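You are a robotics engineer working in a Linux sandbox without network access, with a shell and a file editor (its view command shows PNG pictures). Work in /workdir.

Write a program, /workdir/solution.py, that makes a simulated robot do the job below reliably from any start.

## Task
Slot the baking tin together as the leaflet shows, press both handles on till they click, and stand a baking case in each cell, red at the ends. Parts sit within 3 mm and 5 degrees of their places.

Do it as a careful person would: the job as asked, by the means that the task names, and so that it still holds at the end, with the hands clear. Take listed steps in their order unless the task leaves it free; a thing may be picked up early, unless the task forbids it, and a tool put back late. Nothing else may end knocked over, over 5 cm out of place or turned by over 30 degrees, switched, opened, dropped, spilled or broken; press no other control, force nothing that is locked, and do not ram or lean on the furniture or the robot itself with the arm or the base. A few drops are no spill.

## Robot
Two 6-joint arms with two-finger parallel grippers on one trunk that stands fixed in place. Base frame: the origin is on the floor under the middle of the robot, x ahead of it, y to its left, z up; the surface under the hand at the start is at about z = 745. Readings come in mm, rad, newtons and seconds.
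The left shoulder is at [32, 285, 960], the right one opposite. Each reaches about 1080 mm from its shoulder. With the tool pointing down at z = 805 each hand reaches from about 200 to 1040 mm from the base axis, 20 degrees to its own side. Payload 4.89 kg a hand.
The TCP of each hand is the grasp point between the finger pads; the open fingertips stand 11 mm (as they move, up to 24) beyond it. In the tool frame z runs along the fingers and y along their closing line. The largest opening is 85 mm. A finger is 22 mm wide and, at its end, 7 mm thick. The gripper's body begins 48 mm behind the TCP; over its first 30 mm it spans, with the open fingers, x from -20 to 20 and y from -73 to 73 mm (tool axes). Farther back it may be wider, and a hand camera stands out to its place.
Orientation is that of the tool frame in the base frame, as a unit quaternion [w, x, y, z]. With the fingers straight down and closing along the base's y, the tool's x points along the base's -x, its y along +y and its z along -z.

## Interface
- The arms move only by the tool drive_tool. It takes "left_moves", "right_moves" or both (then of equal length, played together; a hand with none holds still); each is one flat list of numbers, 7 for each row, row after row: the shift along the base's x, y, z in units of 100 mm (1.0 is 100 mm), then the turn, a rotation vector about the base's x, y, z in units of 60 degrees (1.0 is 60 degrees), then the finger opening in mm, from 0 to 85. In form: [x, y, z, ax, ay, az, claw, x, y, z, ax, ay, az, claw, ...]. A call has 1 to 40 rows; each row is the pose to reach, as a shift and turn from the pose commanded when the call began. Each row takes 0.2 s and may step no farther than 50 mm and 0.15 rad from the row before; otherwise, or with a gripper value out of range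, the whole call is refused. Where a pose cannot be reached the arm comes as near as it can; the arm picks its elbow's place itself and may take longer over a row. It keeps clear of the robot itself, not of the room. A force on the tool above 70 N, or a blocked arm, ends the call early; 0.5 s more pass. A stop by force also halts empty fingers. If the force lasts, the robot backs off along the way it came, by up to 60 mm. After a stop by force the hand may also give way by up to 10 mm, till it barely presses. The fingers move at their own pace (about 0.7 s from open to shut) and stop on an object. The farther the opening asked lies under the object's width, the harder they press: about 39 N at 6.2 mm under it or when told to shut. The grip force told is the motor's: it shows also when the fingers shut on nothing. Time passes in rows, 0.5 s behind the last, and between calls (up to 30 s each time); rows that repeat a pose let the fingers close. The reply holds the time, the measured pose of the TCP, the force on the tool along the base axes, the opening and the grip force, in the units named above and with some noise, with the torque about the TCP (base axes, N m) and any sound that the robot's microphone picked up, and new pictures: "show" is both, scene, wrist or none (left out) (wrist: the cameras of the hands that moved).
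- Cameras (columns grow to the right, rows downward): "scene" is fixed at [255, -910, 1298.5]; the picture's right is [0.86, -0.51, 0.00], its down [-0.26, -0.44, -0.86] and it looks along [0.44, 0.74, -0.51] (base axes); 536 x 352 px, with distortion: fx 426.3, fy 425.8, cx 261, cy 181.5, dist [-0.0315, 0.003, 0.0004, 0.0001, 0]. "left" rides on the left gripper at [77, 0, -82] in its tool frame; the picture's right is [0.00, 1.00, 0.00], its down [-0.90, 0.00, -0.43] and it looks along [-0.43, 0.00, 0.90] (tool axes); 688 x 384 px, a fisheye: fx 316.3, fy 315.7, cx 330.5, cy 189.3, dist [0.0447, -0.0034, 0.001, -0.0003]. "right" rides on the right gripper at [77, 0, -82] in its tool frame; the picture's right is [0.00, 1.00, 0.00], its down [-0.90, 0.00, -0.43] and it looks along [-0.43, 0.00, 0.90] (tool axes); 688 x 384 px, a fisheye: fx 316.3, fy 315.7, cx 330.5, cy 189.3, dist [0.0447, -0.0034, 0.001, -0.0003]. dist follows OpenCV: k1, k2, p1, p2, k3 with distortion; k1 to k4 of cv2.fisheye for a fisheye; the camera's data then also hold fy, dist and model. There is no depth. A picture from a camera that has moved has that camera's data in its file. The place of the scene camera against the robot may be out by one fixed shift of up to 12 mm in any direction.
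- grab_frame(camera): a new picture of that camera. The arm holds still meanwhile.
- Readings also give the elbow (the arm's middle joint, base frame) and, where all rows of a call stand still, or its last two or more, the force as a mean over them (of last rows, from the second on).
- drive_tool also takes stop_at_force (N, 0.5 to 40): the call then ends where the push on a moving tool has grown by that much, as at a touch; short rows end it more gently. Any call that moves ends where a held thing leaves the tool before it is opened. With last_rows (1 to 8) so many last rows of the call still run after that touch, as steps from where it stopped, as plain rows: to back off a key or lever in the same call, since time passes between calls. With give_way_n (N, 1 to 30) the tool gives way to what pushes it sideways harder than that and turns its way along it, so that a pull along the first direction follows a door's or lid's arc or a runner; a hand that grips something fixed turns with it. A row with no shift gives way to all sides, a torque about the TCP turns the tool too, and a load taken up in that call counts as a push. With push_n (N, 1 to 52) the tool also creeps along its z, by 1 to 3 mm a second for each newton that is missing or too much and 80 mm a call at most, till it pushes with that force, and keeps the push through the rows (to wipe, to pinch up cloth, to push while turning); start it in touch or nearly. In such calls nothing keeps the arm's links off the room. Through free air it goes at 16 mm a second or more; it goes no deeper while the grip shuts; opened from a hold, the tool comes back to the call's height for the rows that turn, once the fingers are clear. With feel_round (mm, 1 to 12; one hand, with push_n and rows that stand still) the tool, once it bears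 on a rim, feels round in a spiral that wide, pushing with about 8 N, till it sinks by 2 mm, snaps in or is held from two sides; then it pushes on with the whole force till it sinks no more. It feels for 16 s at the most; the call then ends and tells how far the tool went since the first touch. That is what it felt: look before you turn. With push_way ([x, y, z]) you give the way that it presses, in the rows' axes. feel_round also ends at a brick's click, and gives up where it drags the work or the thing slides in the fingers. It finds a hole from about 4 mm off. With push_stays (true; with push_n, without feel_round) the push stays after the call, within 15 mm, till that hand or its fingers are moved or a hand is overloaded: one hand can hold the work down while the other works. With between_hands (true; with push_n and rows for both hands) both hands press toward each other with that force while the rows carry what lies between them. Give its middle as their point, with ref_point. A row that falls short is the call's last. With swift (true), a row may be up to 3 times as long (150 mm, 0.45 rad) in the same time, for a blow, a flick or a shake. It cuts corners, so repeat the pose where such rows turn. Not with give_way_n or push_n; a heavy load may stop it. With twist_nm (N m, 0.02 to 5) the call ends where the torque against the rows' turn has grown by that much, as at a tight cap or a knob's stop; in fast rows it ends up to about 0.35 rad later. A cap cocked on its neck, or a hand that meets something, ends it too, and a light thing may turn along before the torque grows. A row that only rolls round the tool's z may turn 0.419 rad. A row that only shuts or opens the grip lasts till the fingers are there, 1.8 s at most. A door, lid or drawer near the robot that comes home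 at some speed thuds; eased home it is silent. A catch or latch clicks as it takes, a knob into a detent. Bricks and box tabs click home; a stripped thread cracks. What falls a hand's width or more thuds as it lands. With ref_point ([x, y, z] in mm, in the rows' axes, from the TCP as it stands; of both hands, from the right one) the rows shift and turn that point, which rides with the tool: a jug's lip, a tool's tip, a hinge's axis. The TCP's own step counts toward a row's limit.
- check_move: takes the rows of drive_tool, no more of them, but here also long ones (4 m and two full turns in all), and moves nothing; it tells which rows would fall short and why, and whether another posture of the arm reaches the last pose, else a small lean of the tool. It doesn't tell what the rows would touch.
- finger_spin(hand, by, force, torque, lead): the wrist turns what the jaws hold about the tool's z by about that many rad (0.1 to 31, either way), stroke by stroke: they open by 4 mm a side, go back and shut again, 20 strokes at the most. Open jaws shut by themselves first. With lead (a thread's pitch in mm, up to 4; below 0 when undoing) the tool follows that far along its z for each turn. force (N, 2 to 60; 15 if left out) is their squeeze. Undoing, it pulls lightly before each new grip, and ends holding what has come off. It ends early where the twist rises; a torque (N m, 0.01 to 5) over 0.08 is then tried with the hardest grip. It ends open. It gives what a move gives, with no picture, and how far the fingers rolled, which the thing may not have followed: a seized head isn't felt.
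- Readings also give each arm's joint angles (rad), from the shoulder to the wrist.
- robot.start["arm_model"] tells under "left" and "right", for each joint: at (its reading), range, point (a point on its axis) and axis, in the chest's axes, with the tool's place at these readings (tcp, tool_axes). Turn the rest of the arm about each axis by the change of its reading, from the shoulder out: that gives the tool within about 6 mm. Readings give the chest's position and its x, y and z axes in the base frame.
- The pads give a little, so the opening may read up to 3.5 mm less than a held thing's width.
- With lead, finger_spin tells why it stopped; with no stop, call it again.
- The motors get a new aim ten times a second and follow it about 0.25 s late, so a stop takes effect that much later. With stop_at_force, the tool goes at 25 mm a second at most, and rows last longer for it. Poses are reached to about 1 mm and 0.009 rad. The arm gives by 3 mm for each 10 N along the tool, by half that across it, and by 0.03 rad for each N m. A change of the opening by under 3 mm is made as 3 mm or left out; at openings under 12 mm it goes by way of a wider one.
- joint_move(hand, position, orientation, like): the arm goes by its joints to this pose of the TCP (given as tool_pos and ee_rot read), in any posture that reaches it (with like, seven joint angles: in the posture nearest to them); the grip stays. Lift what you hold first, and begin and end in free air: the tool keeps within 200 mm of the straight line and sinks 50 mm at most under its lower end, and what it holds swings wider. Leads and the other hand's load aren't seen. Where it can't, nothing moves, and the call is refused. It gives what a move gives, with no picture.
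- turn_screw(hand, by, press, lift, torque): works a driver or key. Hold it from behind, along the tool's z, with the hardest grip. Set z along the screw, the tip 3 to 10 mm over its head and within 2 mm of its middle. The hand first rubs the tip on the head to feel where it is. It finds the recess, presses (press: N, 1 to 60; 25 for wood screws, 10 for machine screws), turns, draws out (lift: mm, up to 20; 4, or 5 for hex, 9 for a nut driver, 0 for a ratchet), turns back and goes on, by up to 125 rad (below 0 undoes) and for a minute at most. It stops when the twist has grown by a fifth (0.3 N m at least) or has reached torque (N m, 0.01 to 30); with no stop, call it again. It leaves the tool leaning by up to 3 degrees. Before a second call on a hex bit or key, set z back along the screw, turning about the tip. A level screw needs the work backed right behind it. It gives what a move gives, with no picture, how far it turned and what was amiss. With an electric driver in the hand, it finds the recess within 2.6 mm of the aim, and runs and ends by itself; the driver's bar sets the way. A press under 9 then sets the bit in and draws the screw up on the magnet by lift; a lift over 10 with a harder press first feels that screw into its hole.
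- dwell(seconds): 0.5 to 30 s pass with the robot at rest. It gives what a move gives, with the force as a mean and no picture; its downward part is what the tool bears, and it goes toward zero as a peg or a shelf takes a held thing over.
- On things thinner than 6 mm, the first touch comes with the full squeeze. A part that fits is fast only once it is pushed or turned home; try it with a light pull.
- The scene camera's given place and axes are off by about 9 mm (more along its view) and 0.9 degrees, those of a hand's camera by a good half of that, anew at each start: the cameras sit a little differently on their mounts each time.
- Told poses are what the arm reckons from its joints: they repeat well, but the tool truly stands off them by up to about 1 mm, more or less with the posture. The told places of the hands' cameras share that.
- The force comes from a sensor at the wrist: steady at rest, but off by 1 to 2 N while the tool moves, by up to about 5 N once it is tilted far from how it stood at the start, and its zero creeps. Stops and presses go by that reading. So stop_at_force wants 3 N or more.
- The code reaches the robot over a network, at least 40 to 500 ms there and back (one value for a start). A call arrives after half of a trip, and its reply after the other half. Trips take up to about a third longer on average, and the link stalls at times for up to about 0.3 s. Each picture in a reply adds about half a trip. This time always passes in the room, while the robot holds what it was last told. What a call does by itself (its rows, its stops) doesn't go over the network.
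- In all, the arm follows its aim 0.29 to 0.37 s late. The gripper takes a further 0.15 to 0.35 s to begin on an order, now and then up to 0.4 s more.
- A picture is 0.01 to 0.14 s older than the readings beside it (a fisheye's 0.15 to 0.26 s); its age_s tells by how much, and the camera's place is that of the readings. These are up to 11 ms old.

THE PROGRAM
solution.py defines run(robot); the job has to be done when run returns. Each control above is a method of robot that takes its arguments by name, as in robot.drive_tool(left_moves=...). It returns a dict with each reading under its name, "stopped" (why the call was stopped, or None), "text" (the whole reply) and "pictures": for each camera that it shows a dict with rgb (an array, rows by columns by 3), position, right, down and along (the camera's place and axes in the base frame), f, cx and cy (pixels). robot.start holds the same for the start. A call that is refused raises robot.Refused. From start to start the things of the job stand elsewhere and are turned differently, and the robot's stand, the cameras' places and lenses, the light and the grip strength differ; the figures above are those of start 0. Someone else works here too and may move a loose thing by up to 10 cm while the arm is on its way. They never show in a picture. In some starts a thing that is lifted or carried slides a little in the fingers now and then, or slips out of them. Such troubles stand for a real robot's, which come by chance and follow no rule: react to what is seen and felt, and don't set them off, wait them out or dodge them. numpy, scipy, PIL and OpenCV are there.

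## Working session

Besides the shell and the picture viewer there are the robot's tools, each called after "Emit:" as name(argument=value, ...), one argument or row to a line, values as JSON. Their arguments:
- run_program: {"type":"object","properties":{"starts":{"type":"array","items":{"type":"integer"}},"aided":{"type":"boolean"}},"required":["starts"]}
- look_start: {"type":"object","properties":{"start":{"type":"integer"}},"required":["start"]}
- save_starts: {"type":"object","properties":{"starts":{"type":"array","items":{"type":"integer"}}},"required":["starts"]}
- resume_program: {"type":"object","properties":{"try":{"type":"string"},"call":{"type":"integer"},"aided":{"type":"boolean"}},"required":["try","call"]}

Start 0 reads:
time: 0.0
left_tool_pos: [670.2, 157.5, 992.3]
left_ee_rot: [0.0, 0.0, 1.0, 0.0]
left_contact_force: [0.0, 0.0, 0.0]
left_wrist_torque: [0.0, 0.0, 0.0]
left_finger_gap: 85.2
left_gripper_force: 0.1
left_joint angles: [0.202, 0.424, 0.0, 1.438, 1.864, 1.571, 0.204]
left_elbow: [229.9, 378.1, 1347.0]
right_tool_pos: [588.4, -340.6, 1014.3]
right_ee_rot: [0.0, -0.001, 1.0, 0.0]
right_contact_force: [0.0, 0.0, 0.0]
right_wrist_torque: [0.0, 0.0, 0.0]
right_finger_gap: 85.2
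right_gripper_force: 0.2
right_joint angles: [-0.105, 0.108, 0.0, 1.791, 1.899, 1.571, -0.105]
right_elbow: [106.9, -418.0, 1381.8]
chest position: [-0.1, 0.0, 959.8]
chest axes: [[1.0, 0.0004, 0.0], [-0.0004, 1.0, 0.0], [0.0, 0.0, 1.0]]
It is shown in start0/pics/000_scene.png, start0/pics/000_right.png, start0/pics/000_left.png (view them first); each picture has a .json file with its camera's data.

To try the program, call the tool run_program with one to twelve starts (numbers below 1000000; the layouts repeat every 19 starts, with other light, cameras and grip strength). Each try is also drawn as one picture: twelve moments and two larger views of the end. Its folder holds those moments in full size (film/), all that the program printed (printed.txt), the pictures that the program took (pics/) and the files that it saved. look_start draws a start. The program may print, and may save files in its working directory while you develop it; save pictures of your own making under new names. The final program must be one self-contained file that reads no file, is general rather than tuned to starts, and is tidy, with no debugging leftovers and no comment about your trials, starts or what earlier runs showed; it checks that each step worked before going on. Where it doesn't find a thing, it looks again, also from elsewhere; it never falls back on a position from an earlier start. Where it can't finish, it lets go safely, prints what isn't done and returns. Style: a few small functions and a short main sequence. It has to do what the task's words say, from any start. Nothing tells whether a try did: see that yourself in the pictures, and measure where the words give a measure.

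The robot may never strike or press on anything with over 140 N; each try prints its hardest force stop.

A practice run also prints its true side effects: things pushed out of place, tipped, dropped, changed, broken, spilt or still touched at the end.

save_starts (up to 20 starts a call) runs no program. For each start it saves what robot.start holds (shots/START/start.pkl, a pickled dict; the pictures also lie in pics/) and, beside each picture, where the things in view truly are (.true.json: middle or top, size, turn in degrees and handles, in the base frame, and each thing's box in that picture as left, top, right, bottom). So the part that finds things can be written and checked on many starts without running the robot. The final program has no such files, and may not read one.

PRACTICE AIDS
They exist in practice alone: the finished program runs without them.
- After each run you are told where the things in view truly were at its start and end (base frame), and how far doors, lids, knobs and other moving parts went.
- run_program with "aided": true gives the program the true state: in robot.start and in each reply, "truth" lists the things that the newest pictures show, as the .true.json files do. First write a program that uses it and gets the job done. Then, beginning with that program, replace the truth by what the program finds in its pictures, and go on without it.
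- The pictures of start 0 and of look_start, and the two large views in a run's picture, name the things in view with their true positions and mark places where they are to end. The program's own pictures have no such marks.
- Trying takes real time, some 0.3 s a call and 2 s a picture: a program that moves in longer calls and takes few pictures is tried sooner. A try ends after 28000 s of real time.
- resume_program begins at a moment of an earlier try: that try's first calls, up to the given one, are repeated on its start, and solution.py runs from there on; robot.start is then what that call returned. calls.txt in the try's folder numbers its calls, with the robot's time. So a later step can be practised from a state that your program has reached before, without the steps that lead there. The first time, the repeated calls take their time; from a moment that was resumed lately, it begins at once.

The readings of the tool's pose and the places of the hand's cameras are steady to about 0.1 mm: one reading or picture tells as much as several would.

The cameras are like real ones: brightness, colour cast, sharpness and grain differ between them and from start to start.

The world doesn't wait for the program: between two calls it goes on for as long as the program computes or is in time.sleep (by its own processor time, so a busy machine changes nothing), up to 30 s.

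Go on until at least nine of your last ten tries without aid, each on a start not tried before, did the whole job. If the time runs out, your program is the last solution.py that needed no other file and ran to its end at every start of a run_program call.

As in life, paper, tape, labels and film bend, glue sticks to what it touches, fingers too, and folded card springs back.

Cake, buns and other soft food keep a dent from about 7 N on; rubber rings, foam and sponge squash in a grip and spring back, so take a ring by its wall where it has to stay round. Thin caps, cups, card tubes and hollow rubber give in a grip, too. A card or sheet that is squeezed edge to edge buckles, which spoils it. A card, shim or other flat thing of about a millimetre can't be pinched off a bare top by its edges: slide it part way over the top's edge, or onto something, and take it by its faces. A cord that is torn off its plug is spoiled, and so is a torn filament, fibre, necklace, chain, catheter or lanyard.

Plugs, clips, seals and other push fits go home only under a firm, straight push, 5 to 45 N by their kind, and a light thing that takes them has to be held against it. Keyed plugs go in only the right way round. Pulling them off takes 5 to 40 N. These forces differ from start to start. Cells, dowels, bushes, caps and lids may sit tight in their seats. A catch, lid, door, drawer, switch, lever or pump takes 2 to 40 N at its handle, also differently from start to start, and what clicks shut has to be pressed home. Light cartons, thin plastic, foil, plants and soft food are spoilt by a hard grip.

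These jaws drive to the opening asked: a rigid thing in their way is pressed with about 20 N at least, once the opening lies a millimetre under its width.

```bash
cd /workdir; ls -laR . | head -50; cat start0/pics/*.json; nproc; free -g; python3 -V
```

```text
.:
total 16
drwxr-xr-x  4 agent agent 4096 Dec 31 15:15 .
drwxr-xr-x 22 root  root  4096 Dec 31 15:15 ..
drwxr-xr-x  2 agent agent 4096 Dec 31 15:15 pics
drwxr-xr-x  3 agent agent 4096 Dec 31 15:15 start0

./pics:
total 8
drwxr-xr-x 2 agent agent 4096 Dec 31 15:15 .
drwxr-xr-x 4 agent agent 4096 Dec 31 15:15 ..

./start0:
total 12
drwxr-xr-x 3 agent agent 4096 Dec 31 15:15 .
drwxr-xr-x 4 agent agent 4096 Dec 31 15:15 ..
drwxr-xr-x 2 agent agent 4096 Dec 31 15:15 pics

./start0/pics:
total 1088
drwxr-xr-x 2 agent agent   4096 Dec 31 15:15 .
drwxr-xr-x 3 agent agent   4096 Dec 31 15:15 ..
-rw-r--r-- 1 agent agent    270 Jan  1  1970 000_left.json
-rw-r--r-- 1 agent agent 373997 Jan  1  1970 000_left.png
-rw-r--r-- 1 agent agent    268 Jan  1  1970 000_right.json
-rw-r--r-- 1 agent agent 406998 Jan  1  1970 000_right.png
-rw-r--r-- 1 agent agent    274 Jan  1  1970 000_scene.json
-rw-r--r-- 1 agent agent 305047 Jan  1  1970 000_scene.png
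{"position": [593.0, 156.6, 1074.4], "right": [-0.0007, 1.0, -0.0001], "down": [0.9031, 0.0006, 0.4296], "along": [0.4296, 0.0003, -0.9031], "f": 316.3, "cx": 330.5, "cy": 189.3, "fy": 315.7, "dist": [0.0447, -0.0034, 0.001, -0.0003], "model": "fisheye", "age_s": 0.187}{"position": [512.0, -341.2, 1095.7], "right": [-0.0011, 1.0, 0.0003], "down": [0.9033, 0.0009, 0.429], "along": [0.429, 0.0007, -0.9033], "f": 316.3, "cx": 330.5, "cy": 189.3, "fy": 315.7, "dist": [0.0447, -0.0034, 0.001, -0.0003], "model": "fisheye", "age_s": 0.187}{"position": [255.0, -910.0, 1298.5], "right": [0.8612, -0.5082, 0.0], "down": [-0.2584, -0.4379, -0.8611], "along": [0.4376, 0.7416, -0.5085], "f": 426.3, "cx": 261.0, "cy": 181.5, "fy": 425.8, "dist": [-0.0315, 0.003, 0.0004, 0.0001, 0], "model": "radial", "age_s": 0.029}2
               total        used        free      shared  buff/cache   available
Mem:               3           0           3           0           0           3
Swap:              0           0           0
Python 3.13.15
```

View /workdir/start0/pics/000_scene.png

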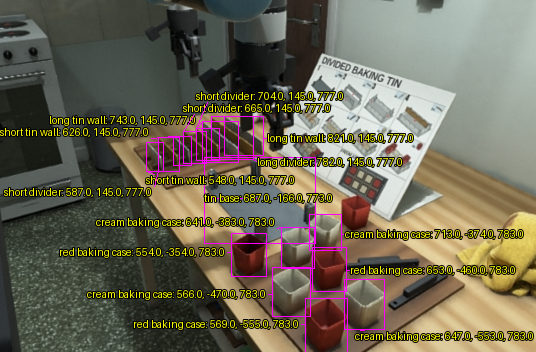

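View /workdir/start0/pics/000_left.png

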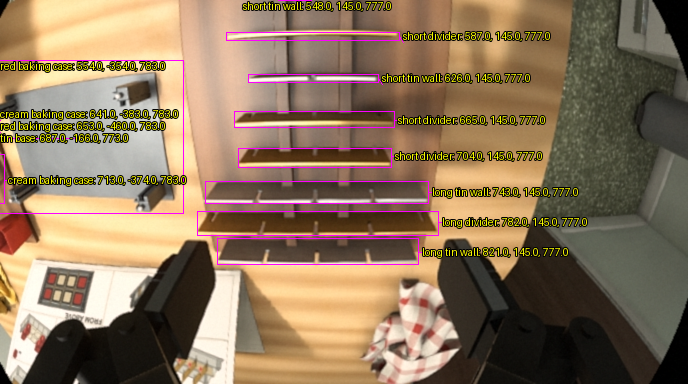

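View /workdir/start0/pics/000_right.png

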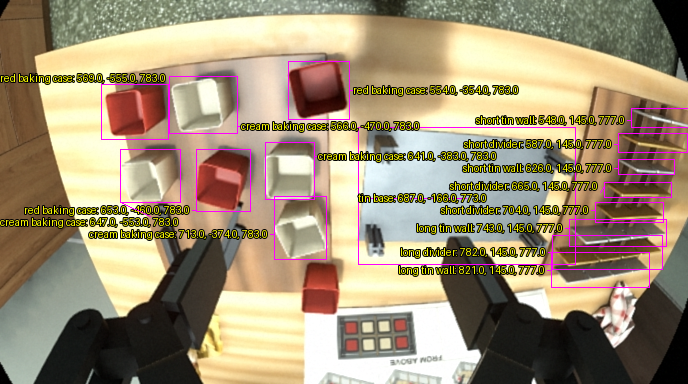

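Emit:
save_starts(
  starts=[0,1,2,3,4,5,6,7,8,9,10,11,12,13,14,15,16,17,18],
)

```text
shots/0: start.pkl, pics/000_scene.true.json, pics/000_right.true.json, pics/000_left.true.json
shots/1: start.pkl, pics/000_scene.true.json, pics/000_right.true.json, pics/000_left.true.json
shots/2: start.pkl, pics/000_scene.true.json, pics/000_right.true.json, pics/000_left.true.json
shots/3: start.pkl, pics/000_scene.true.json, pics/000_right.true.json, pics/000_left.true.json
shots/4: start.pkl, pics/000_scene.true.json, pics/000_right.true.json, pics/000_left.true.json
shots/5: start.pkl, pics/000_scene.true.json, pics/000_right.true.json, pics/000_left.true.json
shots/6: start.pkl, pics/000_scene.true.json, pics/000_right.true.json, pics/000_left.true.json
shots/7: start.pkl, pics/000_scene.true.json, pics/000_right.true.json, pics/000_left.true.json
shots/8: start.pkl, pics/000_scene.true.json, pics/000_right.true.json, pics/000_left.true.json
shots/9: start.pkl, pics/000_scene.true.json, pics/000_right.true.json, pics/000_left.true.json
shots/10: start.pkl, pics/000_scene.true.json, pics/000_right.true.json, pics/000_left.true.json
shots/11: start.pkl, pics/000_scene.true.json, pics/000_right.true.json, pics/000_left.true.json
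shots/12: start.pkl, pics/000_scene.true.json, pics/000_right.true.json, pics/000_left.true.json
shots/13: start.pkl, pics/000_scene.true.json, pics/000_right.true.json, pics/000_left.true.json
shots/14: start.pkl, pics/000_scene.true.json, pics/000_right.true.json, pics/000_left.true.json
shots/15: start.pkl, pics/000_scene.true.json, pics/000_right.true.json, pics/000_left.true.json
shots/16: start.pkl, pics/000_scene.true.json, pics/000_right.true.json, pics/000_left.true.json
shots/17: start.pkl, pics/000_scene.true.json, pics/000_right.true.json, pics/000_left.true.json
shots/18: start.pkl, pics/000_scene.true.json, pics/000_right.true.json, pics/000_left.true.json
```

```bash
cd /workdir; ls shots/0 shots/0/pics; cat shots/0/pics/000_scene.true.json; echo; python3 -c "
import pickle
d=pickle.load(open('shots/0/start.pkl','rb'))
for k,v in d.items():
    if k=='pictures':
        for c,p in v.items(): print(c,{a:(b if a!='rgb' else b.shape) for a,b in p.items()})
    else: print(k,':',v)
"; pip list 2>/dev/null
```

```text
shots/0:
pics
start.pkl

shots/0/pics:
000_left.json
000_left.png
000_left.true.json
000_right.json
000_right.png
000_right.true.json
000_scene.json
000_scene.png
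000_scene.true.json
{"time_s": 0.0, "things": [{"name": "tin base", "centre": [687.0, -166.0, 773.0], "size": [272.0, 156.0, 56.0], "yaw": -92.0, "tilt": 0, "foot_top_z": [745.0, 801.0], "box": [204, 157, 315, 243]}, {"name": "long tin wall", "centre": [743.0, 145.0, 777.0], "size": [226.0, 3.0, 44.0], "yaw": -90.0, "tilt": 0, "foot_top_z": [755.0, 799.0], "box": [202, 121, 238, 162]}, {"name": "long tin wall", "centre": [821.0, 145.0, 777.0], "size": [226.0, 3.0, 44.0], "yaw": -90.0, "tilt": 0, "foot_top_z": [755.0, 799.0], "box": [224, 116, 263, 155]}, {"name": "short tin wall", "centre": [548.0, 145.0, 777.0], "size": [110.0, 3.0, 44.0], "yaw": -90.0, "tilt": 0, "foot_top_z": [755.0, 799.0], "box": [146, 142, 163, 171]}, {"name": "short tin wall", "centre": [626.0, 145.0, 777.0], "size": [110.0, 3.0, 44.0], "yaw": -90.0, "tilt": 0, "foot_top_z": [755.0, 799.0], "box": [173, 136, 191, 165]}, {"name": "long divider", "centre": [782.0, 145.0, 777.0], "size": [260.0, 3.0, 44.0], "yaw": -90.0, "tilt": 0, "foot_top_z": [755.0, 799.0], "box": [211, 116, 253, 159]}, {"name": "short divider", "centre": [587.0, 145.0, 777.0], "size": [144.0, 3.0, 44.0], "yaw": -90.0, "tilt": 0, "foot_top_z": [755.0, 799.0], "box": [158, 137, 179, 171]}, {"name": "short divider", "centre": [665.0, 145.0, 777.0], "size": [144.0, 3.0, 44.0], "yaw": -90.0, "tilt": 0, "foot_top_z": [755.0, 799.0], "box": [183, 131, 206, 163]}, {"name": "short divider", "centre": [704.0, 145.0, 777.0], "size": [144.0, 3.0, 44.0], "yaw": -90.0, "tilt": 0, "foot_top_z": [755.0, 799.0], "box": [196, 128, 219, 160]}, {"name": "red baking case", "centre": [554.0, -354.0, 783.0], "size": [47.0, 47.0, 56.0], "yaw": 13.0, "tilt": 0, "foot_top_z": [755.0, 811.0], "box": [231, 233, 266, 276]}, {"name": "red baking case", "centre":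 [653.0, -460.0, 783.0], "size": [47.0, 47.0, 56.0], "yaw": 74.0, "tilt": 0, "foot_top_z": [755.0, 811.0], "box": [312, 247, 346, 291]}, {"name": "cream baking case", "centre": [566.0, -470.0, 783.0], "size": [47.0, 47.0, 56.0], "yaw": -85.0, "tilt": 0, "foot_top_z": [755.0, 811.0], "box": [272, 267, 310, 316]}, {"name": "cream baking case", "centre": [641.0, -383.0, 783.0], "size": [47.0, 47.0, 56.0], "yaw": -91.0, "tilt": 0, "foot_top_z": [755.0, 811.0], "box": [281, 227, 314, 268]}, {"name": "cream baking case", "centre": [647.0, -553.0, 783.0], "size": [47.0, 47.0, 56.0], "yaw": -88.0, "tilt": 0, "foot_top_z": [755.0, 811.0], "box": [344, 279, 384, 329]}, {"name": "cream baking case", "centre": [713.0, -374.0, 783.0], "size": [47.0, 47.0, 56.0], "yaw": -161.0, "tilt": 0, "foot_top_z": [755.0, 811.0], "box": [309, 214, 341, 250]}, {"name": "red baking case", "centre": [569.0, -555.0, 783.0], "size": [47.0, 47.0, 56.0], "yaw": -91.0, "tilt": 0, "foot_top_z": [755.0, 811.0], "box": [305, 298, 347, 352]}]}
stopped : None
text : time: 0.0
left_tool_pos: [670.2, 157.5, 992.3]
left_ee_rot: [0.0, 0.0, 1.0, 0.0]
left_contact_force: [0.0, 0.0, 0.0]
left_wrist_torque: [0.0, 0.0, 0.0]
left_finger_gap: 85.2
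left_gripper_force: 0.1
left_joint angles: [0.202, 0.424, 0.0, 1.438, 1.864, 1.571, 0.204]
left_elbow: [229.9, 378.1, 1347.0]
right_tool_pos: [588.4, -340.6, 1014.3]
right_ee_rot: [0.0, -0.001, 1.0, 0.0]
right_contact_force: [0.0, 0.0, 0.0]
right_wrist_torque: [0.0, 0.0, 0.0]
right_finger_gap: 85.2
right_gripper_force: 0.2
right_joint angles: [-0.105, 0.108, 0.0, 1.791, 1.899, 1.571, -0.105]
right_elbow: [106.9, -418.0, 1381.8]
chest position: [-0.1, 0.0, 959.8]
chest axes: [[1.0, 0.0004, 0.0], [-0.0004, 1.0, 0.0], [0.0, 0.0, 1.0]]
time : 0.0
left_tool_pos : [670.2, 157.5, 992.3]
left_ee_rot : [0.0, 0.0, 1.0, 0.0]
left_contact_force : [0.0, 0.0, 0.0]
left_wrist_torque : [0.0, 0.0, 0.0]
left_finger_gap : 85.2
left_gripper_force : 0.1
left_joint angles : [0.202, 0.424, 0.0, 1.438, 1.864, 1.571, 0.204]
left_elbow : [229.9, 378.1, 1347.0]
right_tool_pos : [588.4, -340.6, 1014.3]
right_ee_rot : [0.0, -0.001, 1.0, 0.0]
right_contact_force : [0.0, 0.0, 0.0]
right_wrist_torque : [0.0, 0.0, 0.0]
right_finger_gap : 85.2
right_gripper_force : 0.2
right_joint angles : [-0.105, 0.108, 0.0, 1.791, 1.899, 1.571, -0.105]
right_elbow : [106.9, -418.0, 1381.8]
chest position : [-0.1, 0.0, 959.8]
chest axes : [[1.0, 0.0004, 0.0], [-0.0004, 1.0, 0.0], [0.0, 0.0, 1.0]]
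scene {'position': array([ 255. , -910. , 1298.5]), 'right': array([ 0.8612, -0.5082,  0.    ]), 'down': array([-0.2584, -0.4379, -0.8611]), 'along': array([ 0.4376,  0.7416, -0.5085]), 'f': 426.3, 'cx': 261.0, 'cy': 181.5, 'fy': 425.8, 'dist': array([-0.0315,  0.003 ,  0.0004,  0.0001,  0.    ]), 'model': 'radial', 'age_s': 0.029, 'rgb': (352, 536, 3)}
right {'position': array([ 512. , -341.2, 1095.7]), 'right': array([-1.1e-03,  1.0e+00,  3.0e-04]), 'down': array([9.033e-01, 9.000e-04, 4.290e-01]), 'along': array([ 4.290e-01,  7.000e-04, -9.033e-01]), 'f': 316.3, 'cx': 330.5, 'cy': 189.3, 'fy': 315.7, 'dist': array([ 0.0447, -0.0034,  0.001 , -0.0003]), 'model': 'fisheye', 'age_s': 0.187, 'rgb': (384, 688, 3)}
left {'position': array([ 593. ,  156.6, 1074.4]), 'right': array([-7.e-04,  1.e+00, -1.e-04]), 'down': array([9.031e-01, 6.000e-04, 4.296e-01]), 'along': array([ 4.296e-01,  3.000e-04, -9.031e-01]), 'f': 316.3, 'cx': 330.5, 'cy': 189.3, 'fy': 315.7, 'dist': array([ 0.0447, -0.0034,  0.001 , -0.0003]), 'model': 'fisheye', 'age_s': 0.187, 'rgb': (384, 688, 3)}
arm_model : {'left': {'at': [0.20316, 0.42481, 0.0, 1.43798, 1.86331, 1.57045, 0.20351], 'range': [[-2.96706, 2.96706], [-1.65806, 1.95477], [0.0, 0.0], [0.03491, 2.86234], [-1.15192, 4.76475], [-2.96706, 2.96706], [-3.05433, 3.05433]], 'point': [[60.0, 420.0, 0.0], [32.2, 284.8, 0.0], [32.2, 284.8, 0.0], [230.2, 377.8, 387.2], [597.8, 302.1, 274.3], [572.2, 177.7, 274.3], [670.2, 157.4, 174.4]], 'axis': [[0.0, 0.0, -1.0], [0.2018, 0.9794, 0.0], [0.0, 0.0, 0.0], [0.2018, 0.9794, 0.0], [-0.2018, -0.9794, 0.0], [0.9794, -0.2018, 0.0004], [-0.0003, 0.0005, 1.0]], 'slides': [False, False, False, False, False, False, False], 'tcp': [670.2, 157.4, 32.3], 'tool_axes': [[-1.0, -0.0003, -0.0003], [-0.0003, 1.0, -0.0005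], [0.0003, -0.0005, -1.0]]}, 'right': {'at': [-0.10437, 0.10891, 0.0, 1.78984, 1.89857, 1.57097, -0.10507], 'range': [[-2.96706, 2.96706], [-1.65806, 1.95477], [0.0, 0.0], [0.03491, 2.86234], [-1.15192, 4.76475], [-2.96706, 2.96706], [-3.05433, 3.05433]], 'point': [[60.0, -420.0, 0.0], [74.4, -282.8, 0.0], [74.4, -282.8, 0.0], [106.6, -417.9, 422.5], [475.7, -456.5, 296.2], [489.0, -330.2, 296.2], [588.4, -340.7, 196.2]], 'axis': [[0.0, 0.0, 1.0], [0.1042, 0.9946, 0.0], [0.0, 0.0, 0.0], [0.1042, 0.9946, 0.0], [-0.1042, -0.9946, 0.0], [-0.9946, 0.1042, 0.0002], [-0.0002, -0.0002, -1.0]], 'slides': [False, False, False, False, False, False, False], 'tcp': [588.4, -340.7, 54.2], 'tool_axes': [[-1.0, -0.0006, 0.0002], [-0.0006, 1.0, -0.0002], [-0.0002, -0.0002, -1.0]]}}
```

```bash
cd /workdir; mkdir -p tmp; cat > montage.py <<'E'
import sys,cv2,numpy as np
def montage(files,out,cols=2,scale=1.0,labels=True):
    ims=[]
    for f in files:
        im=cv2.imread(f) if isinstance(f,str) else f
        if scale!=1: im=cv2.resize(im,None,fx=scale,fy=scale,interpolation=cv2.INTER_CUBIC if scale>1 else cv2.INTER_AREA)
        if labels and isinstance(f,str): 
            im=im.copy(); cv2.putText(im,f[-32:],(3,12),0,0.4,(0,255,255),1)
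        ims.append(im)
    h=max(i.shape[0] for i in ims);w=max(i.shape[1] for i in ims)
    rows=(len(ims)+cols-1)//cols
    M=np.zeros((rows*h,cols*w,3),np.uint8)
    for k,i in enumerate(ims): M[k//cols*h:k//cols*h+i.shape[0],k%cols*w:k%cols*w+i.shape[1]]=i
    cv2.imwrite(out,M)
if __name__=='__main__':
    montage(sys.argv[4:],sys.argv[1],int(sys.argv[2]),float(sys.argv[3]))
E
python3 montage.py tmp/a.png 3 1 shots/{0,1,2,3,4,5,6,7,8}/pics/000_scene.png
python3 montage.py tmp/b.png 3 1 shots/{9,10,11,12,13,14,15,16,17,18}/pics/000_scene.png
python3 - <<'E'
import json,pickle
for s in range(19):
    d=pickle.load(open(f'shots/{s}/start.pkl','rb'))
    print('START',s,d['left_tool_pos'],d['right_tool_pos'],d['chest position'],d['pictures']['scene']['position'],d['pictures']['scene']['rgb'].shape,d['pictures']['left']['rgb'].shape,d['pictures']['left']['f'])
    T={}
    for c in ['scene','left','right']:
        for t in json.load(open(f'shots/{s}/pics/000_{c}.true.json'))['things']:
            T[(t['name'],tuple(t['centre']))]=t
    for k,t in sorted(T.items()):
        print('   ',t['name'],t['centre'],t['size'],t['yaw'],t['foot_top_z'],{a:b for a,b in t.items() if a not in('name','centre','size','yaw','tilt','foot_top_z','box')})
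    if s>3: break
E
```

```text
START 0 [670.2, 157.5, 992.3] [588.4, -340.6, 1014.3] [-0.1, 0.0, 959.8] [ 255.  -910.  1298.5] (352, 536, 3) (384, 688, 3) 316.3
    cream baking case [566.0, -470.0, 783.0] [47.0, 47.0, 56.0] -85.0 [755.0, 811.0] {}
    cream baking case [641.0, -383.0, 783.0] [47.0, 47.0, 56.0] -91.0 [755.0, 811.0] {}
    cream baking case [647.0, -553.0, 783.0] [47.0, 47.0, 56.0] -88.0 [755.0, 811.0] {}
    cream baking case [713.0, -374.0, 783.0] [47.0, 47.0, 56.0] -161.0 [755.0, 811.0] {}
    long divider [782.0, 145.0, 777.0] [260.0, 3.0, 44.0] -90.0 [755.0, 799.0] {}
    long tin wall [743.0, 145.0, 777.0] [226.0, 3.0, 44.0] -90.0 [755.0, 799.0] {}
    long tin wall [821.0, 145.0, 777.0] [226.0, 3.0, 44.0] -90.0 [755.0, 799.0] {}
    red baking case [554.0, -354.0, 783.0] [47.0, 47.0, 56.0] 13.0 [755.0, 811.0] {}
    red baking case [569.0, -555.0, 783.0] [47.0, 47.0, 56.0] -91.0 [755.0, 811.0] {}
    red baking case [653.0, -460.0, 783.0] [47.0, 47.0, 56.0] 74.0 [755.0, 811.0] {}
    short divider [587.0, 145.0, 777.0] [144.0, 3.0, 44.0] -90.0 [755.0, 799.0] {}
    short divider [665.0, 145.0, 777.0] [144.0, 3.0, 44.0] -90.0 [755.0, 799.0] {}
    short divider [704.0, 145.0, 777.0] [144.0, 3.0, 44.0] -90.0 [755.0, 799.0] {}
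    short tin wall [548.0, 145.0, 777.0] [110.0, 3.0, 44.0] -90.0 [755.0, 799.0] {}
    short tin wall [626.0, 145.0, 777.0] [110.0, 3.0, 44.0] -90.0 [755.0, 799.0] {}
    tin base [687.0, -166.0, 773.0] [272.0, 156.0, 56.0] -92.0 [745.0, 801.0] {}
START 1 [563.9, 295.9, 1039.5] [599.3, -264.0, 1021.7] [-0.2, -0.1, 960.0] [  67.9 -793.1 1113.2] (352, 536, 3) (384, 688, 3) 316.3
    cream baking case [401.0, -278.0, 783.0] [47.0, 47.0, 56.0] -127.0 [755.0, 811.0] {}
    cream baking case [493.0, -390.0, 783.0] [47.0, 47.0, 56.0] -90.0 [755.0, 811.0] {}
    cream baking case [493.0, -195.0, 783.0] [47.0, 47.0, 56.0] -175.0 [755.0, 811.0] {}
    cream baking case [590.0, -235.0, 783.0] [47.0, 47.0, 56.0] -91.0 [755.0, 811.0] {}
    long divider [633.0, 290.0, 777.0] [260.0, 3.0, 44.0] -93.0 [755.0, 799.0] {}
    long tin wall [594.0, 292.0, 777.0] [226.0, 3.0, 44.0] -93.0 [755.0, 799.0] {}
    long tin wall [672.0, 288.0, 777.0] [226.0, 3.0, 44.0] -93.0 [755.0, 799.0] {}
    red baking case [410.0, -189.0, 783.0] [47.0, 47.0, 56.0] 80.0 [755.0, 811.0] {}
    red baking case [415.0, -390.0, 783.0] [47.0, 47.0, 56.0] -93.0 [755.0, 811.0] {}
    red baking case [493.0, -305.0, 783.0] [47.0, 47.0, 56.0] -90.0 [755.0, 811.0] {}
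    short divider [439.0, 300.0, 777.0] [144.0, 3.0, 44.0] -93.0 [755.0, 799.0] {}
    short divider [516.0, 296.0, 777.0] [144.0, 3.0, 44.0] -93.0 [755.0, 799.0] {}
    short divider [555.0, 294.0, 777.0] [144.0, 3.0, 44.0] -93.0 [755.0, 799.0] {}
    short tin wall [400.0, 302.0, 777.0] [110.0, 3.0, 44.0] -93.0 [755.0, 799.0] {}
    short tin wall [478.0, 298.0, 777.0] [110.0, 3.0, 44.0] -93.0 [755.0, 799.0] {}
    tin base [563.0, -4.0, 773.0] [272.0, 156.0, 56.0] 180.0 [745.0, 801.0] {}
START 2 [550.5, 102.0, 1064.8] [701.1, -361.7, 997.8] [0.2, 0.0, 960.0] [ 235.7  674.6 1262.5] (352, 536, 3) (384, 688, 3) 316.3
    cream baking case [523.0, -417.0, 783.0] [47.0, 47.0, 56.0] -86.0 [755.0, 811.0] {}
    cream baking case [584.0, -336.0, 783.0] [47.0, 47.0, 56.0] -175.0 [755.0, 811.0] {}
    cream baking case [615.0, -506.0, 783.0] [47.0, 47.0, 56.0] 149.0 [755.0, 811.0] {}
    cream baking case [684.0, -343.0, 783.0] [47.0, 47.0, 56.0] -86.0 [755.0, 811.0] {}
    long divider [732.0, 195.0, 777.0] [260.0, 3.0, 44.0] -90.0 [755.0, 799.0] {}
    long tin wall [693.0, 195.0, 777.0] [226.0, 3.0, 44.0] -90.0 [755.0, 799.0] {}
    long tin wall [771.0, 195.0, 777.0] [226.0, 3.0, 44.0] -90.0 [755.0, 799.0] {}
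    red baking case [482.0, -332.0, 783.0] [47.0, 47.0, 56.0] -124.0 [755.0, 811.0] {}
    red baking case [526.0, -502.0, 783.0] [47.0, 47.0, 56.0] -92.0 [755.0, 811.0] {}
    red baking case [642.0, -411.0, 783.0] [47.0, 47.0, 56.0] -180.0 [755.0, 811.0] {}
    short divider [537.0, 195.0, 777.0] [144.0, 3.0, 44.0] -90.0 [755.0, 799.0] {}
    short divider [615.0, 195.0, 777.0] [144.0, 3.0, 44.0] -90.0 [755.0, 799.0] {}
    short divider [654.0, 195.0, 777.0] [144.0, 3.0, 44.0] -90.0 [755.0, 799.0] {}
    short tin wall [498.0, 195.0, 777.0] [110.0, 3.0, 44.0] -90.0 [755.0, 799.0] {}
    short tin wall [576.0, 195.0, 777.0] [110.0, 3.0, 44.0] -90.0 [755.0, 799.0] {}
    tin base [608.0, -116.0, 773.0] [272.0, 156.0, 56.0] -37.0 [745.0, 801.0] {}
START 3 [600.3, 399.1, 1043.9] [687.0, -238.9, 1002.4] [-0.0, -0.1, 960.1] [ 180.7 -799.9 1293.5] (352, 536, 3) (384, 688, 3) 316.3
    cream baking case [385.0, -250.0, 783.0] [47.0, 47.0, 56.0] -174.0 [755.0, 811.0] {}
    cream baking case [493.0, -340.0, 783.0] [47.0, 47.0, 56.0] -90.0 [755.0, 811.0] {}
    cream baking case [493.0, -170.0, 783.0] [47.0, 47.0, 56.0] -93.0 [755.0, 811.0] {}
    cream baking case [564.0, -181.0, 783.0] [47.0, 47.0, 56.0] 36.0 [755.0, 811.0] {}
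    long divider [633.0, 345.0, 777.0] [260.0, 3.0, 44.0] -90.0 [755.0, 799.0] {}
    long tin wall [594.0, 345.0, 777.0] [226.0, 3.0, 44.0] -90.0 [755.0, 799.0] {}
    long tin wall [672.0, 345.0, 777.0] [226.0, 3.0, 44.0] -90.0 [755.0, 799.0] {}
    red baking case [408.0, -350.0, 783.0] [47.0, 47.0, 56.0] 84.0 [755.0, 811.0] {}
    red baking case [415.0, -170.0, 783.0] [47.0, 47.0, 56.0] -93.0 [755.0, 811.0] {}
    red baking case [493.0, -255.0, 783.0] [47.0, 47.0, 56.0] -90.0 [755.0, 811.0] {}
    short divider [438.0, 345.0, 777.0] [144.0, 3.0, 44.0] -90.0 [755.0, 799.0] {}
    short divider [516.0, 345.0, 777.0] [144.0, 3.0, 44.0] -90.0 [755.0, 799.0] {}
    short divider [555.0, 345.0, 777.0] [144.0, 3.0, 44.0] -90.0 [755.0, 799.0] {}
    short tin wall [399.0, 345.0, 777.0] [110.0, 3.0, 44.0] -90.0 [755.0, 799.0] {}
    short tin wall [477.0, 345.0, 777.0] [110.0, 3.0, 44.0] -90.0 [755.0, 799.0] {}
    tin base [483.0, 40.0, 773.0] [272.0, 156.0, 56.0] 115.0 [745.0, 801.0] {}
START 4 [652.0, 325.4, 1053.7] [578.7, -162.6, 1019.0] [-0.2, -0.1, 959.9] [ 222.6 -806.1 1175.7] (352, 536, 3) (384, 688, 3) 316.3
    cream baking case [495.0, -311.0, 783.0] [47.0, 47.0, 56.0] 110.0 [755.0, 811.0] {}
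    cream baking case [593.0, -390.0, 783.0] [47.0, 47.0, 56.0] -90.0 [755.0, 811.0] {}
    cream baking case [593.0, -220.0, 783.0] [47.0, 47.0, 56.0] -93.0 [755.0, 811.0] {}
    cream baking case [677.0, -235.0, 783.0] [47.0, 47.0, 56.0] -87.0 [755.0, 811.0] {}
    long divider [733.0, 295.0, 777.0] [260.0, 3.0, 44.0] -90.0 [755.0, 799.0] {}
    long tin wall [694.0, 295.0, 777.0] [226.0, 3.0, 44.0] -90.0 [755.0, 799.0] {}
    long tin wall [772.0, 295.0, 777.0] [226.0, 3.0, 44.0] -90.0 [755.0, 799.0] {}
    red baking case [507.0, -165.0, 780.0] [47.0, 47.0, 56.0] -113.0 [744.0, 815.0] {}
    red baking case [515.0, -390.0, 783.0] [47.0, 47.0, 56.0] -93.0 [755.0, 811.0] {}
    red baking case [600.0, -300.0, 783.0] [47.0, 47.0, 56.0] 125.0 [755.0, 811.0] {}
    short divider [538.0, 295.0, 777.0] [144.0, 3.0, 44.0] -90.0 [755.0, 799.0] {}
    short divider [616.0, 295.0, 777.0] [144.0, 3.0, 44.0] -90.0 [755.0, 799.0] {}
    short divider [655.0, 295.0, 777.0] [144.0, 3.0, 44.0] -90.0 [755.0, 799.0] {}
    short tin wall [499.0, 295.0, 777.0] [110.0, 3.0, 44.0] -90.0 [755.0, 799.0] {}
    short tin wall [577.0, 295.0, 777.0] [110.0, 3.0, 44.0] -90.0 [755.0, 799.0] {}
    tin base [667.0, -9.0, 773.0] [272.0, 156.0, 56.0] -100.0 [745.0, 801.0] {}
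```

View /workdir/tmp/a.png

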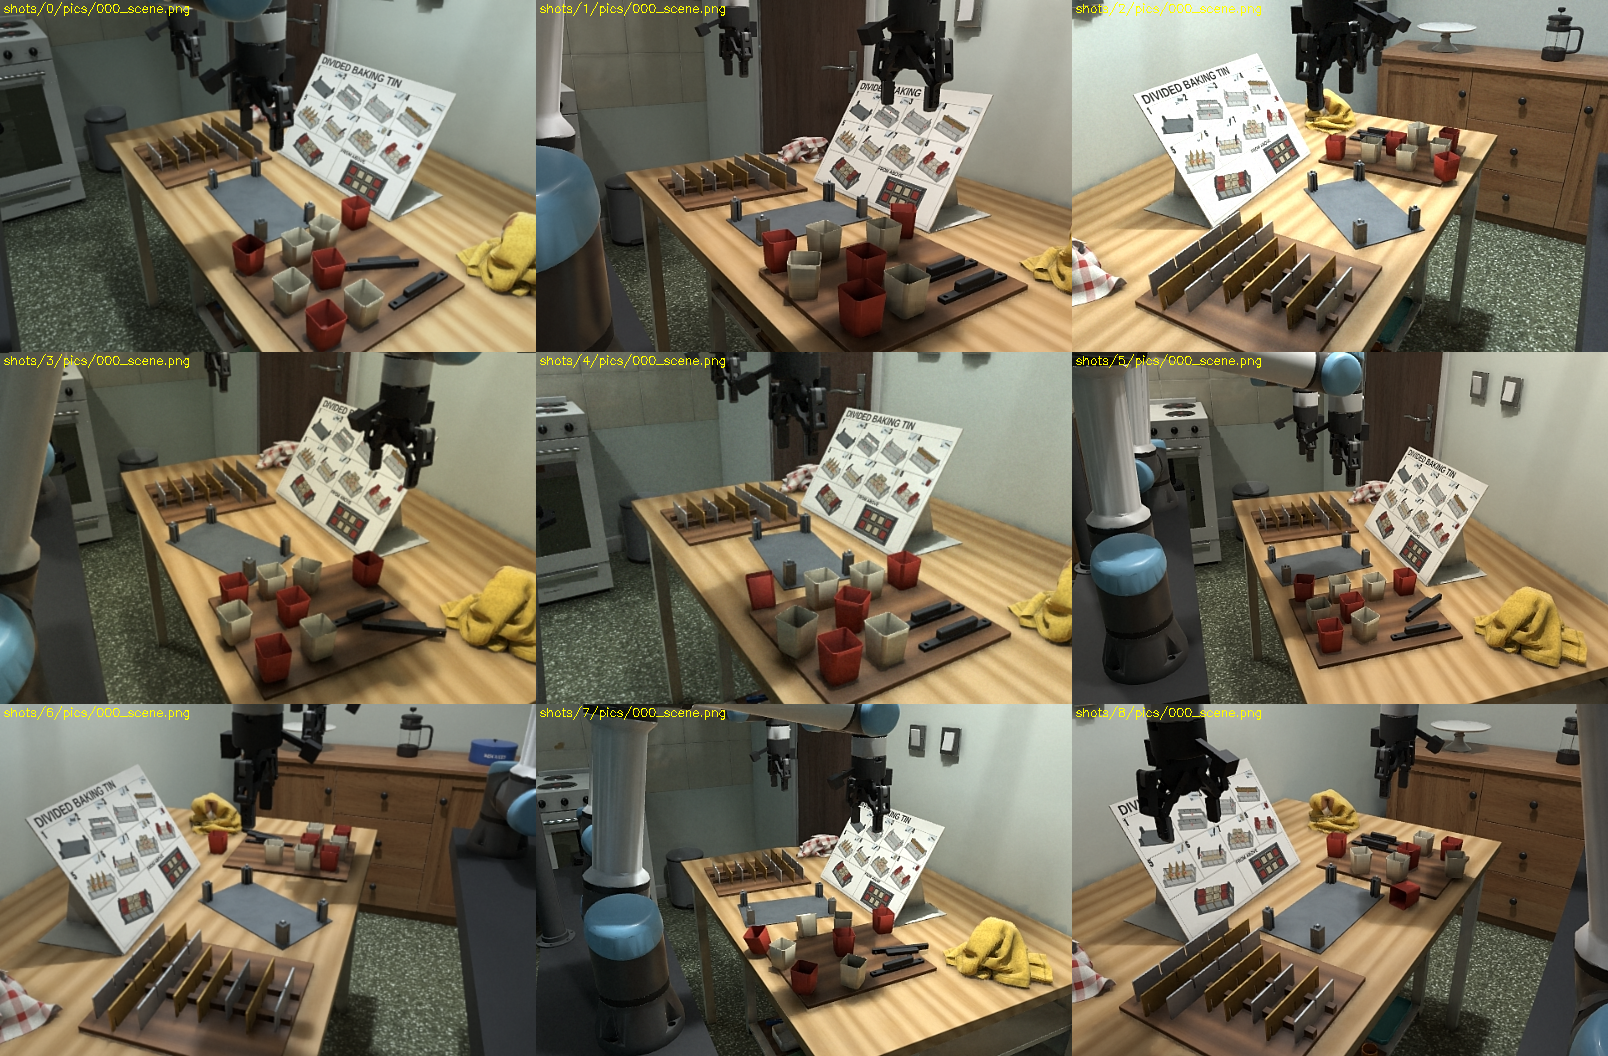

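View /workdir/tmp/b.png

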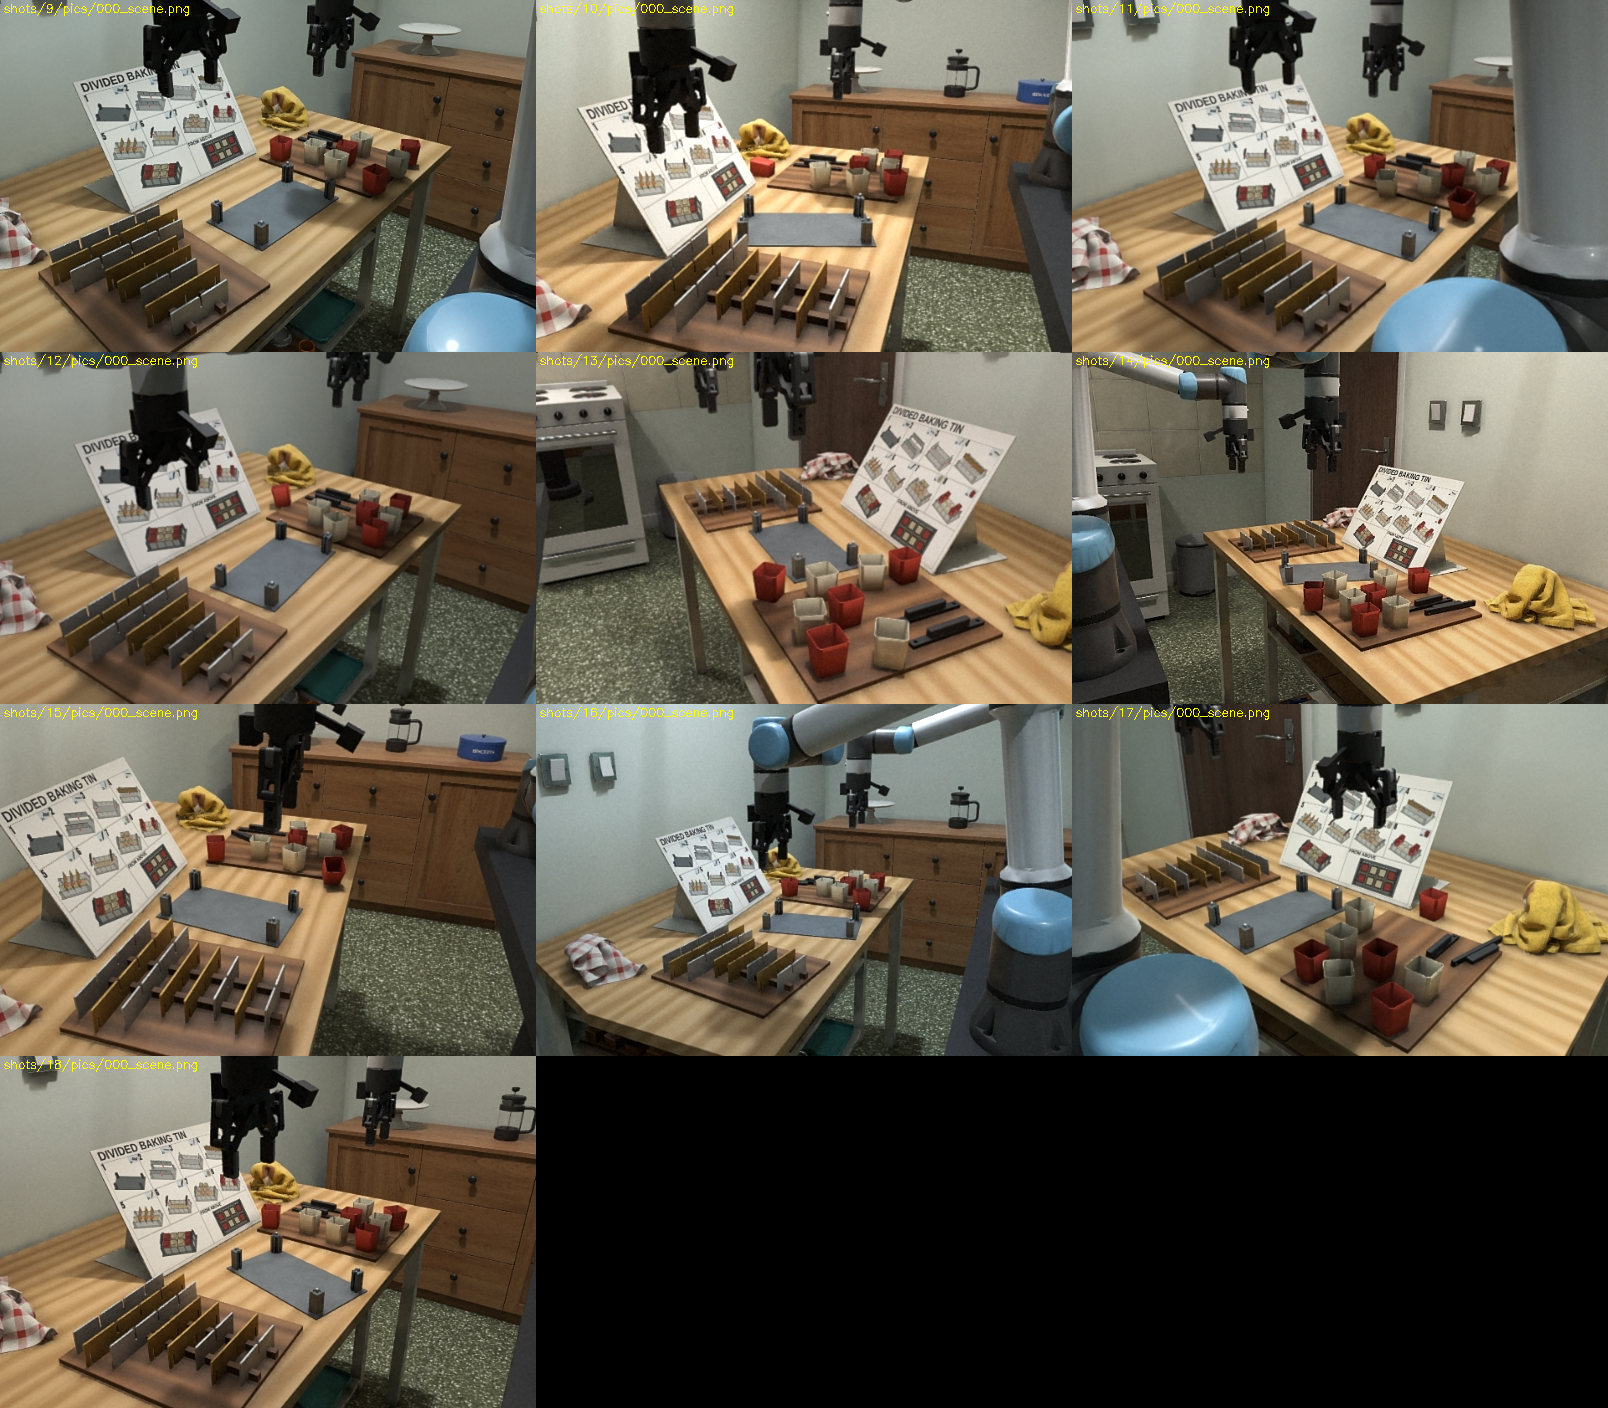

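```bash
cd /workdir; python3 montage.py tmp/a.png 3 0.9 shots/{0,1,2,3,4,5,6,7,8,9,10,11}/pics/000_right.png
python3 - <<'E'
import json,pickle
for s in range(19):
    d=pickle.load(open(f'shots/{s}/start.pkl','rb'))
    T={}
    for c in ['scene','left','right']:
        for t in json.load(open(f'shots/{s}/pics/000_{c}.true.json'))['things']:
            T[(t['name'],tuple(t['centre']))]=t
    L=list(T.values())
    b=[t for t in L if t['name']=='tin base'][0]
    ld=[t for t in L if t['name']=='long divider'][0]
    order=''.join({'long divider':'D','short divider':'d','long tin wall':'W','short tin wall':'w'}[t['name']] for t in sorted([t for t in L if 'wall' in t['name'] or 'divider' in t['name']],key=lambda t:t['centre'][0]))
    print(s,'base',b['centre'],b['yaw'],'longdiv',ld['centre'],ld['yaw'],order,'n',len(L),[ (t['name'],t['centre'],t['tilt'],t['yaw']) for t in L if t['tilt']!=0 or 'handle' in t['name'] or ('case' in t['name'] and t['centre'][2]!=783)])
E
```

```text
0 base [687.0, -166.0, 773.0] -92.0 longdiv [782.0, 145.0, 777.0] -90.0 wdwddWDW n 16 []
1 base [563.0, -4.0, 773.0] 180.0 longdiv [633.0, 290.0, 777.0] -93.0 wdwddWDW n 16 []
2 base [608.0, -116.0, 773.0] -37.0 longdiv [732.0, 195.0, 777.0] -90.0 wdwddWDW n 16 []
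3 base [483.0, 40.0, 773.0] 115.0 longdiv [633.0, 345.0, 777.0] -90.0 wdwddWDW n 16 []
4 base [667.0, -9.0, 773.0] -100.0 longdiv [733.0, 295.0, 777.0] -90.0 wdwddWDW n 16 [('red baking case', [507.0, -165.0, 780.0], 17, -113.0)]
5 base [502.0, -61.0, 773.0] -173.0 longdiv [633.0, 245.0, 777.0] -90.0 wdwddWDW n 16 []
6 base [579.0, -4.0, 773.0] 151.0 longdiv [683.0, 295.0, 777.0] -90.0 wdwddWDW n 16 []
7 base [525.0, 9.0, 773.0] 171.0 longdiv [633.0, 302.0, 777.0] -95.0 wdwddWDW n 16 [('red baking case', [365.0, -187.0, 781.0], 19, -52.0), ('cream baking case', [508.0, -162.0, 779.0], 24, 171.0)]
8 base [616.0, 1.0, 773.0] -91.0 longdiv [683.0, 301.0, 777.0] -89.0 wdwddWDW n 16 [('red baking case', [483.0, -129.0, 767.0], 87, 165.0)]
9 base [565.0, -4.0, 773.0] -92.0 longdiv [685.0, 314.0, 777.0] -96.0 wdwddWDW n 16 []
10 base [588.0, -76.0, 773.0] 19.0 longdiv [682.0, 195.0, 777.0] -90.0 wdwddWDW n 16 []
11 base [469.0, -104.0, 773.0] 3.0 longdiv [582.0, 195.0, 777.0] -90.0 wdwddWDW n 16 [('red baking case', [331.0, -261.0, 779.0], 21, -8.0), ('cream baking case', [527.0, -263.0, 779.0], 16, -68.0)]
12 base [635.0, 47.0, 773.0] -84.0 longdiv [734.0, 360.0, 777.0] -86.0 wdwddWDW n 16 []
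13 base [700.0, -60.0, 773.0] -90.0 longdiv [782.0, 245.0, 777.0] -90.0 wdwddWDW n 16 []
14 base [685.0, -115.0, 773.0] -19.0 longdiv [783.0, 195.0, 777.0] -90.0 wdwddWDW n 16 []
15 base [712.0, 36.0, 773.0] -6.0 longdiv [783.0, 295.0, 777.0] -90.0 wdwddWDW n 16 [('red baking case', [527.0, -164.0, 779.0], 28, 21.0)]
16 base [601.0, -12.0, 773.0] 10.0 longdiv [734.0, 301.0, 777.0] -97.0 wdwddWDW n 16 []
17 base [533.0, -7.0, 773.0] 174.0 longdiv [632.0, 277.0, 777.0] -95.0 wdwddWDW n 16 []
18 base [596.0, -101.0, 773.0] -15.0 longdiv [734.0, 207.0, 777.0] -85.0 wdwddWDW n 16 []
```

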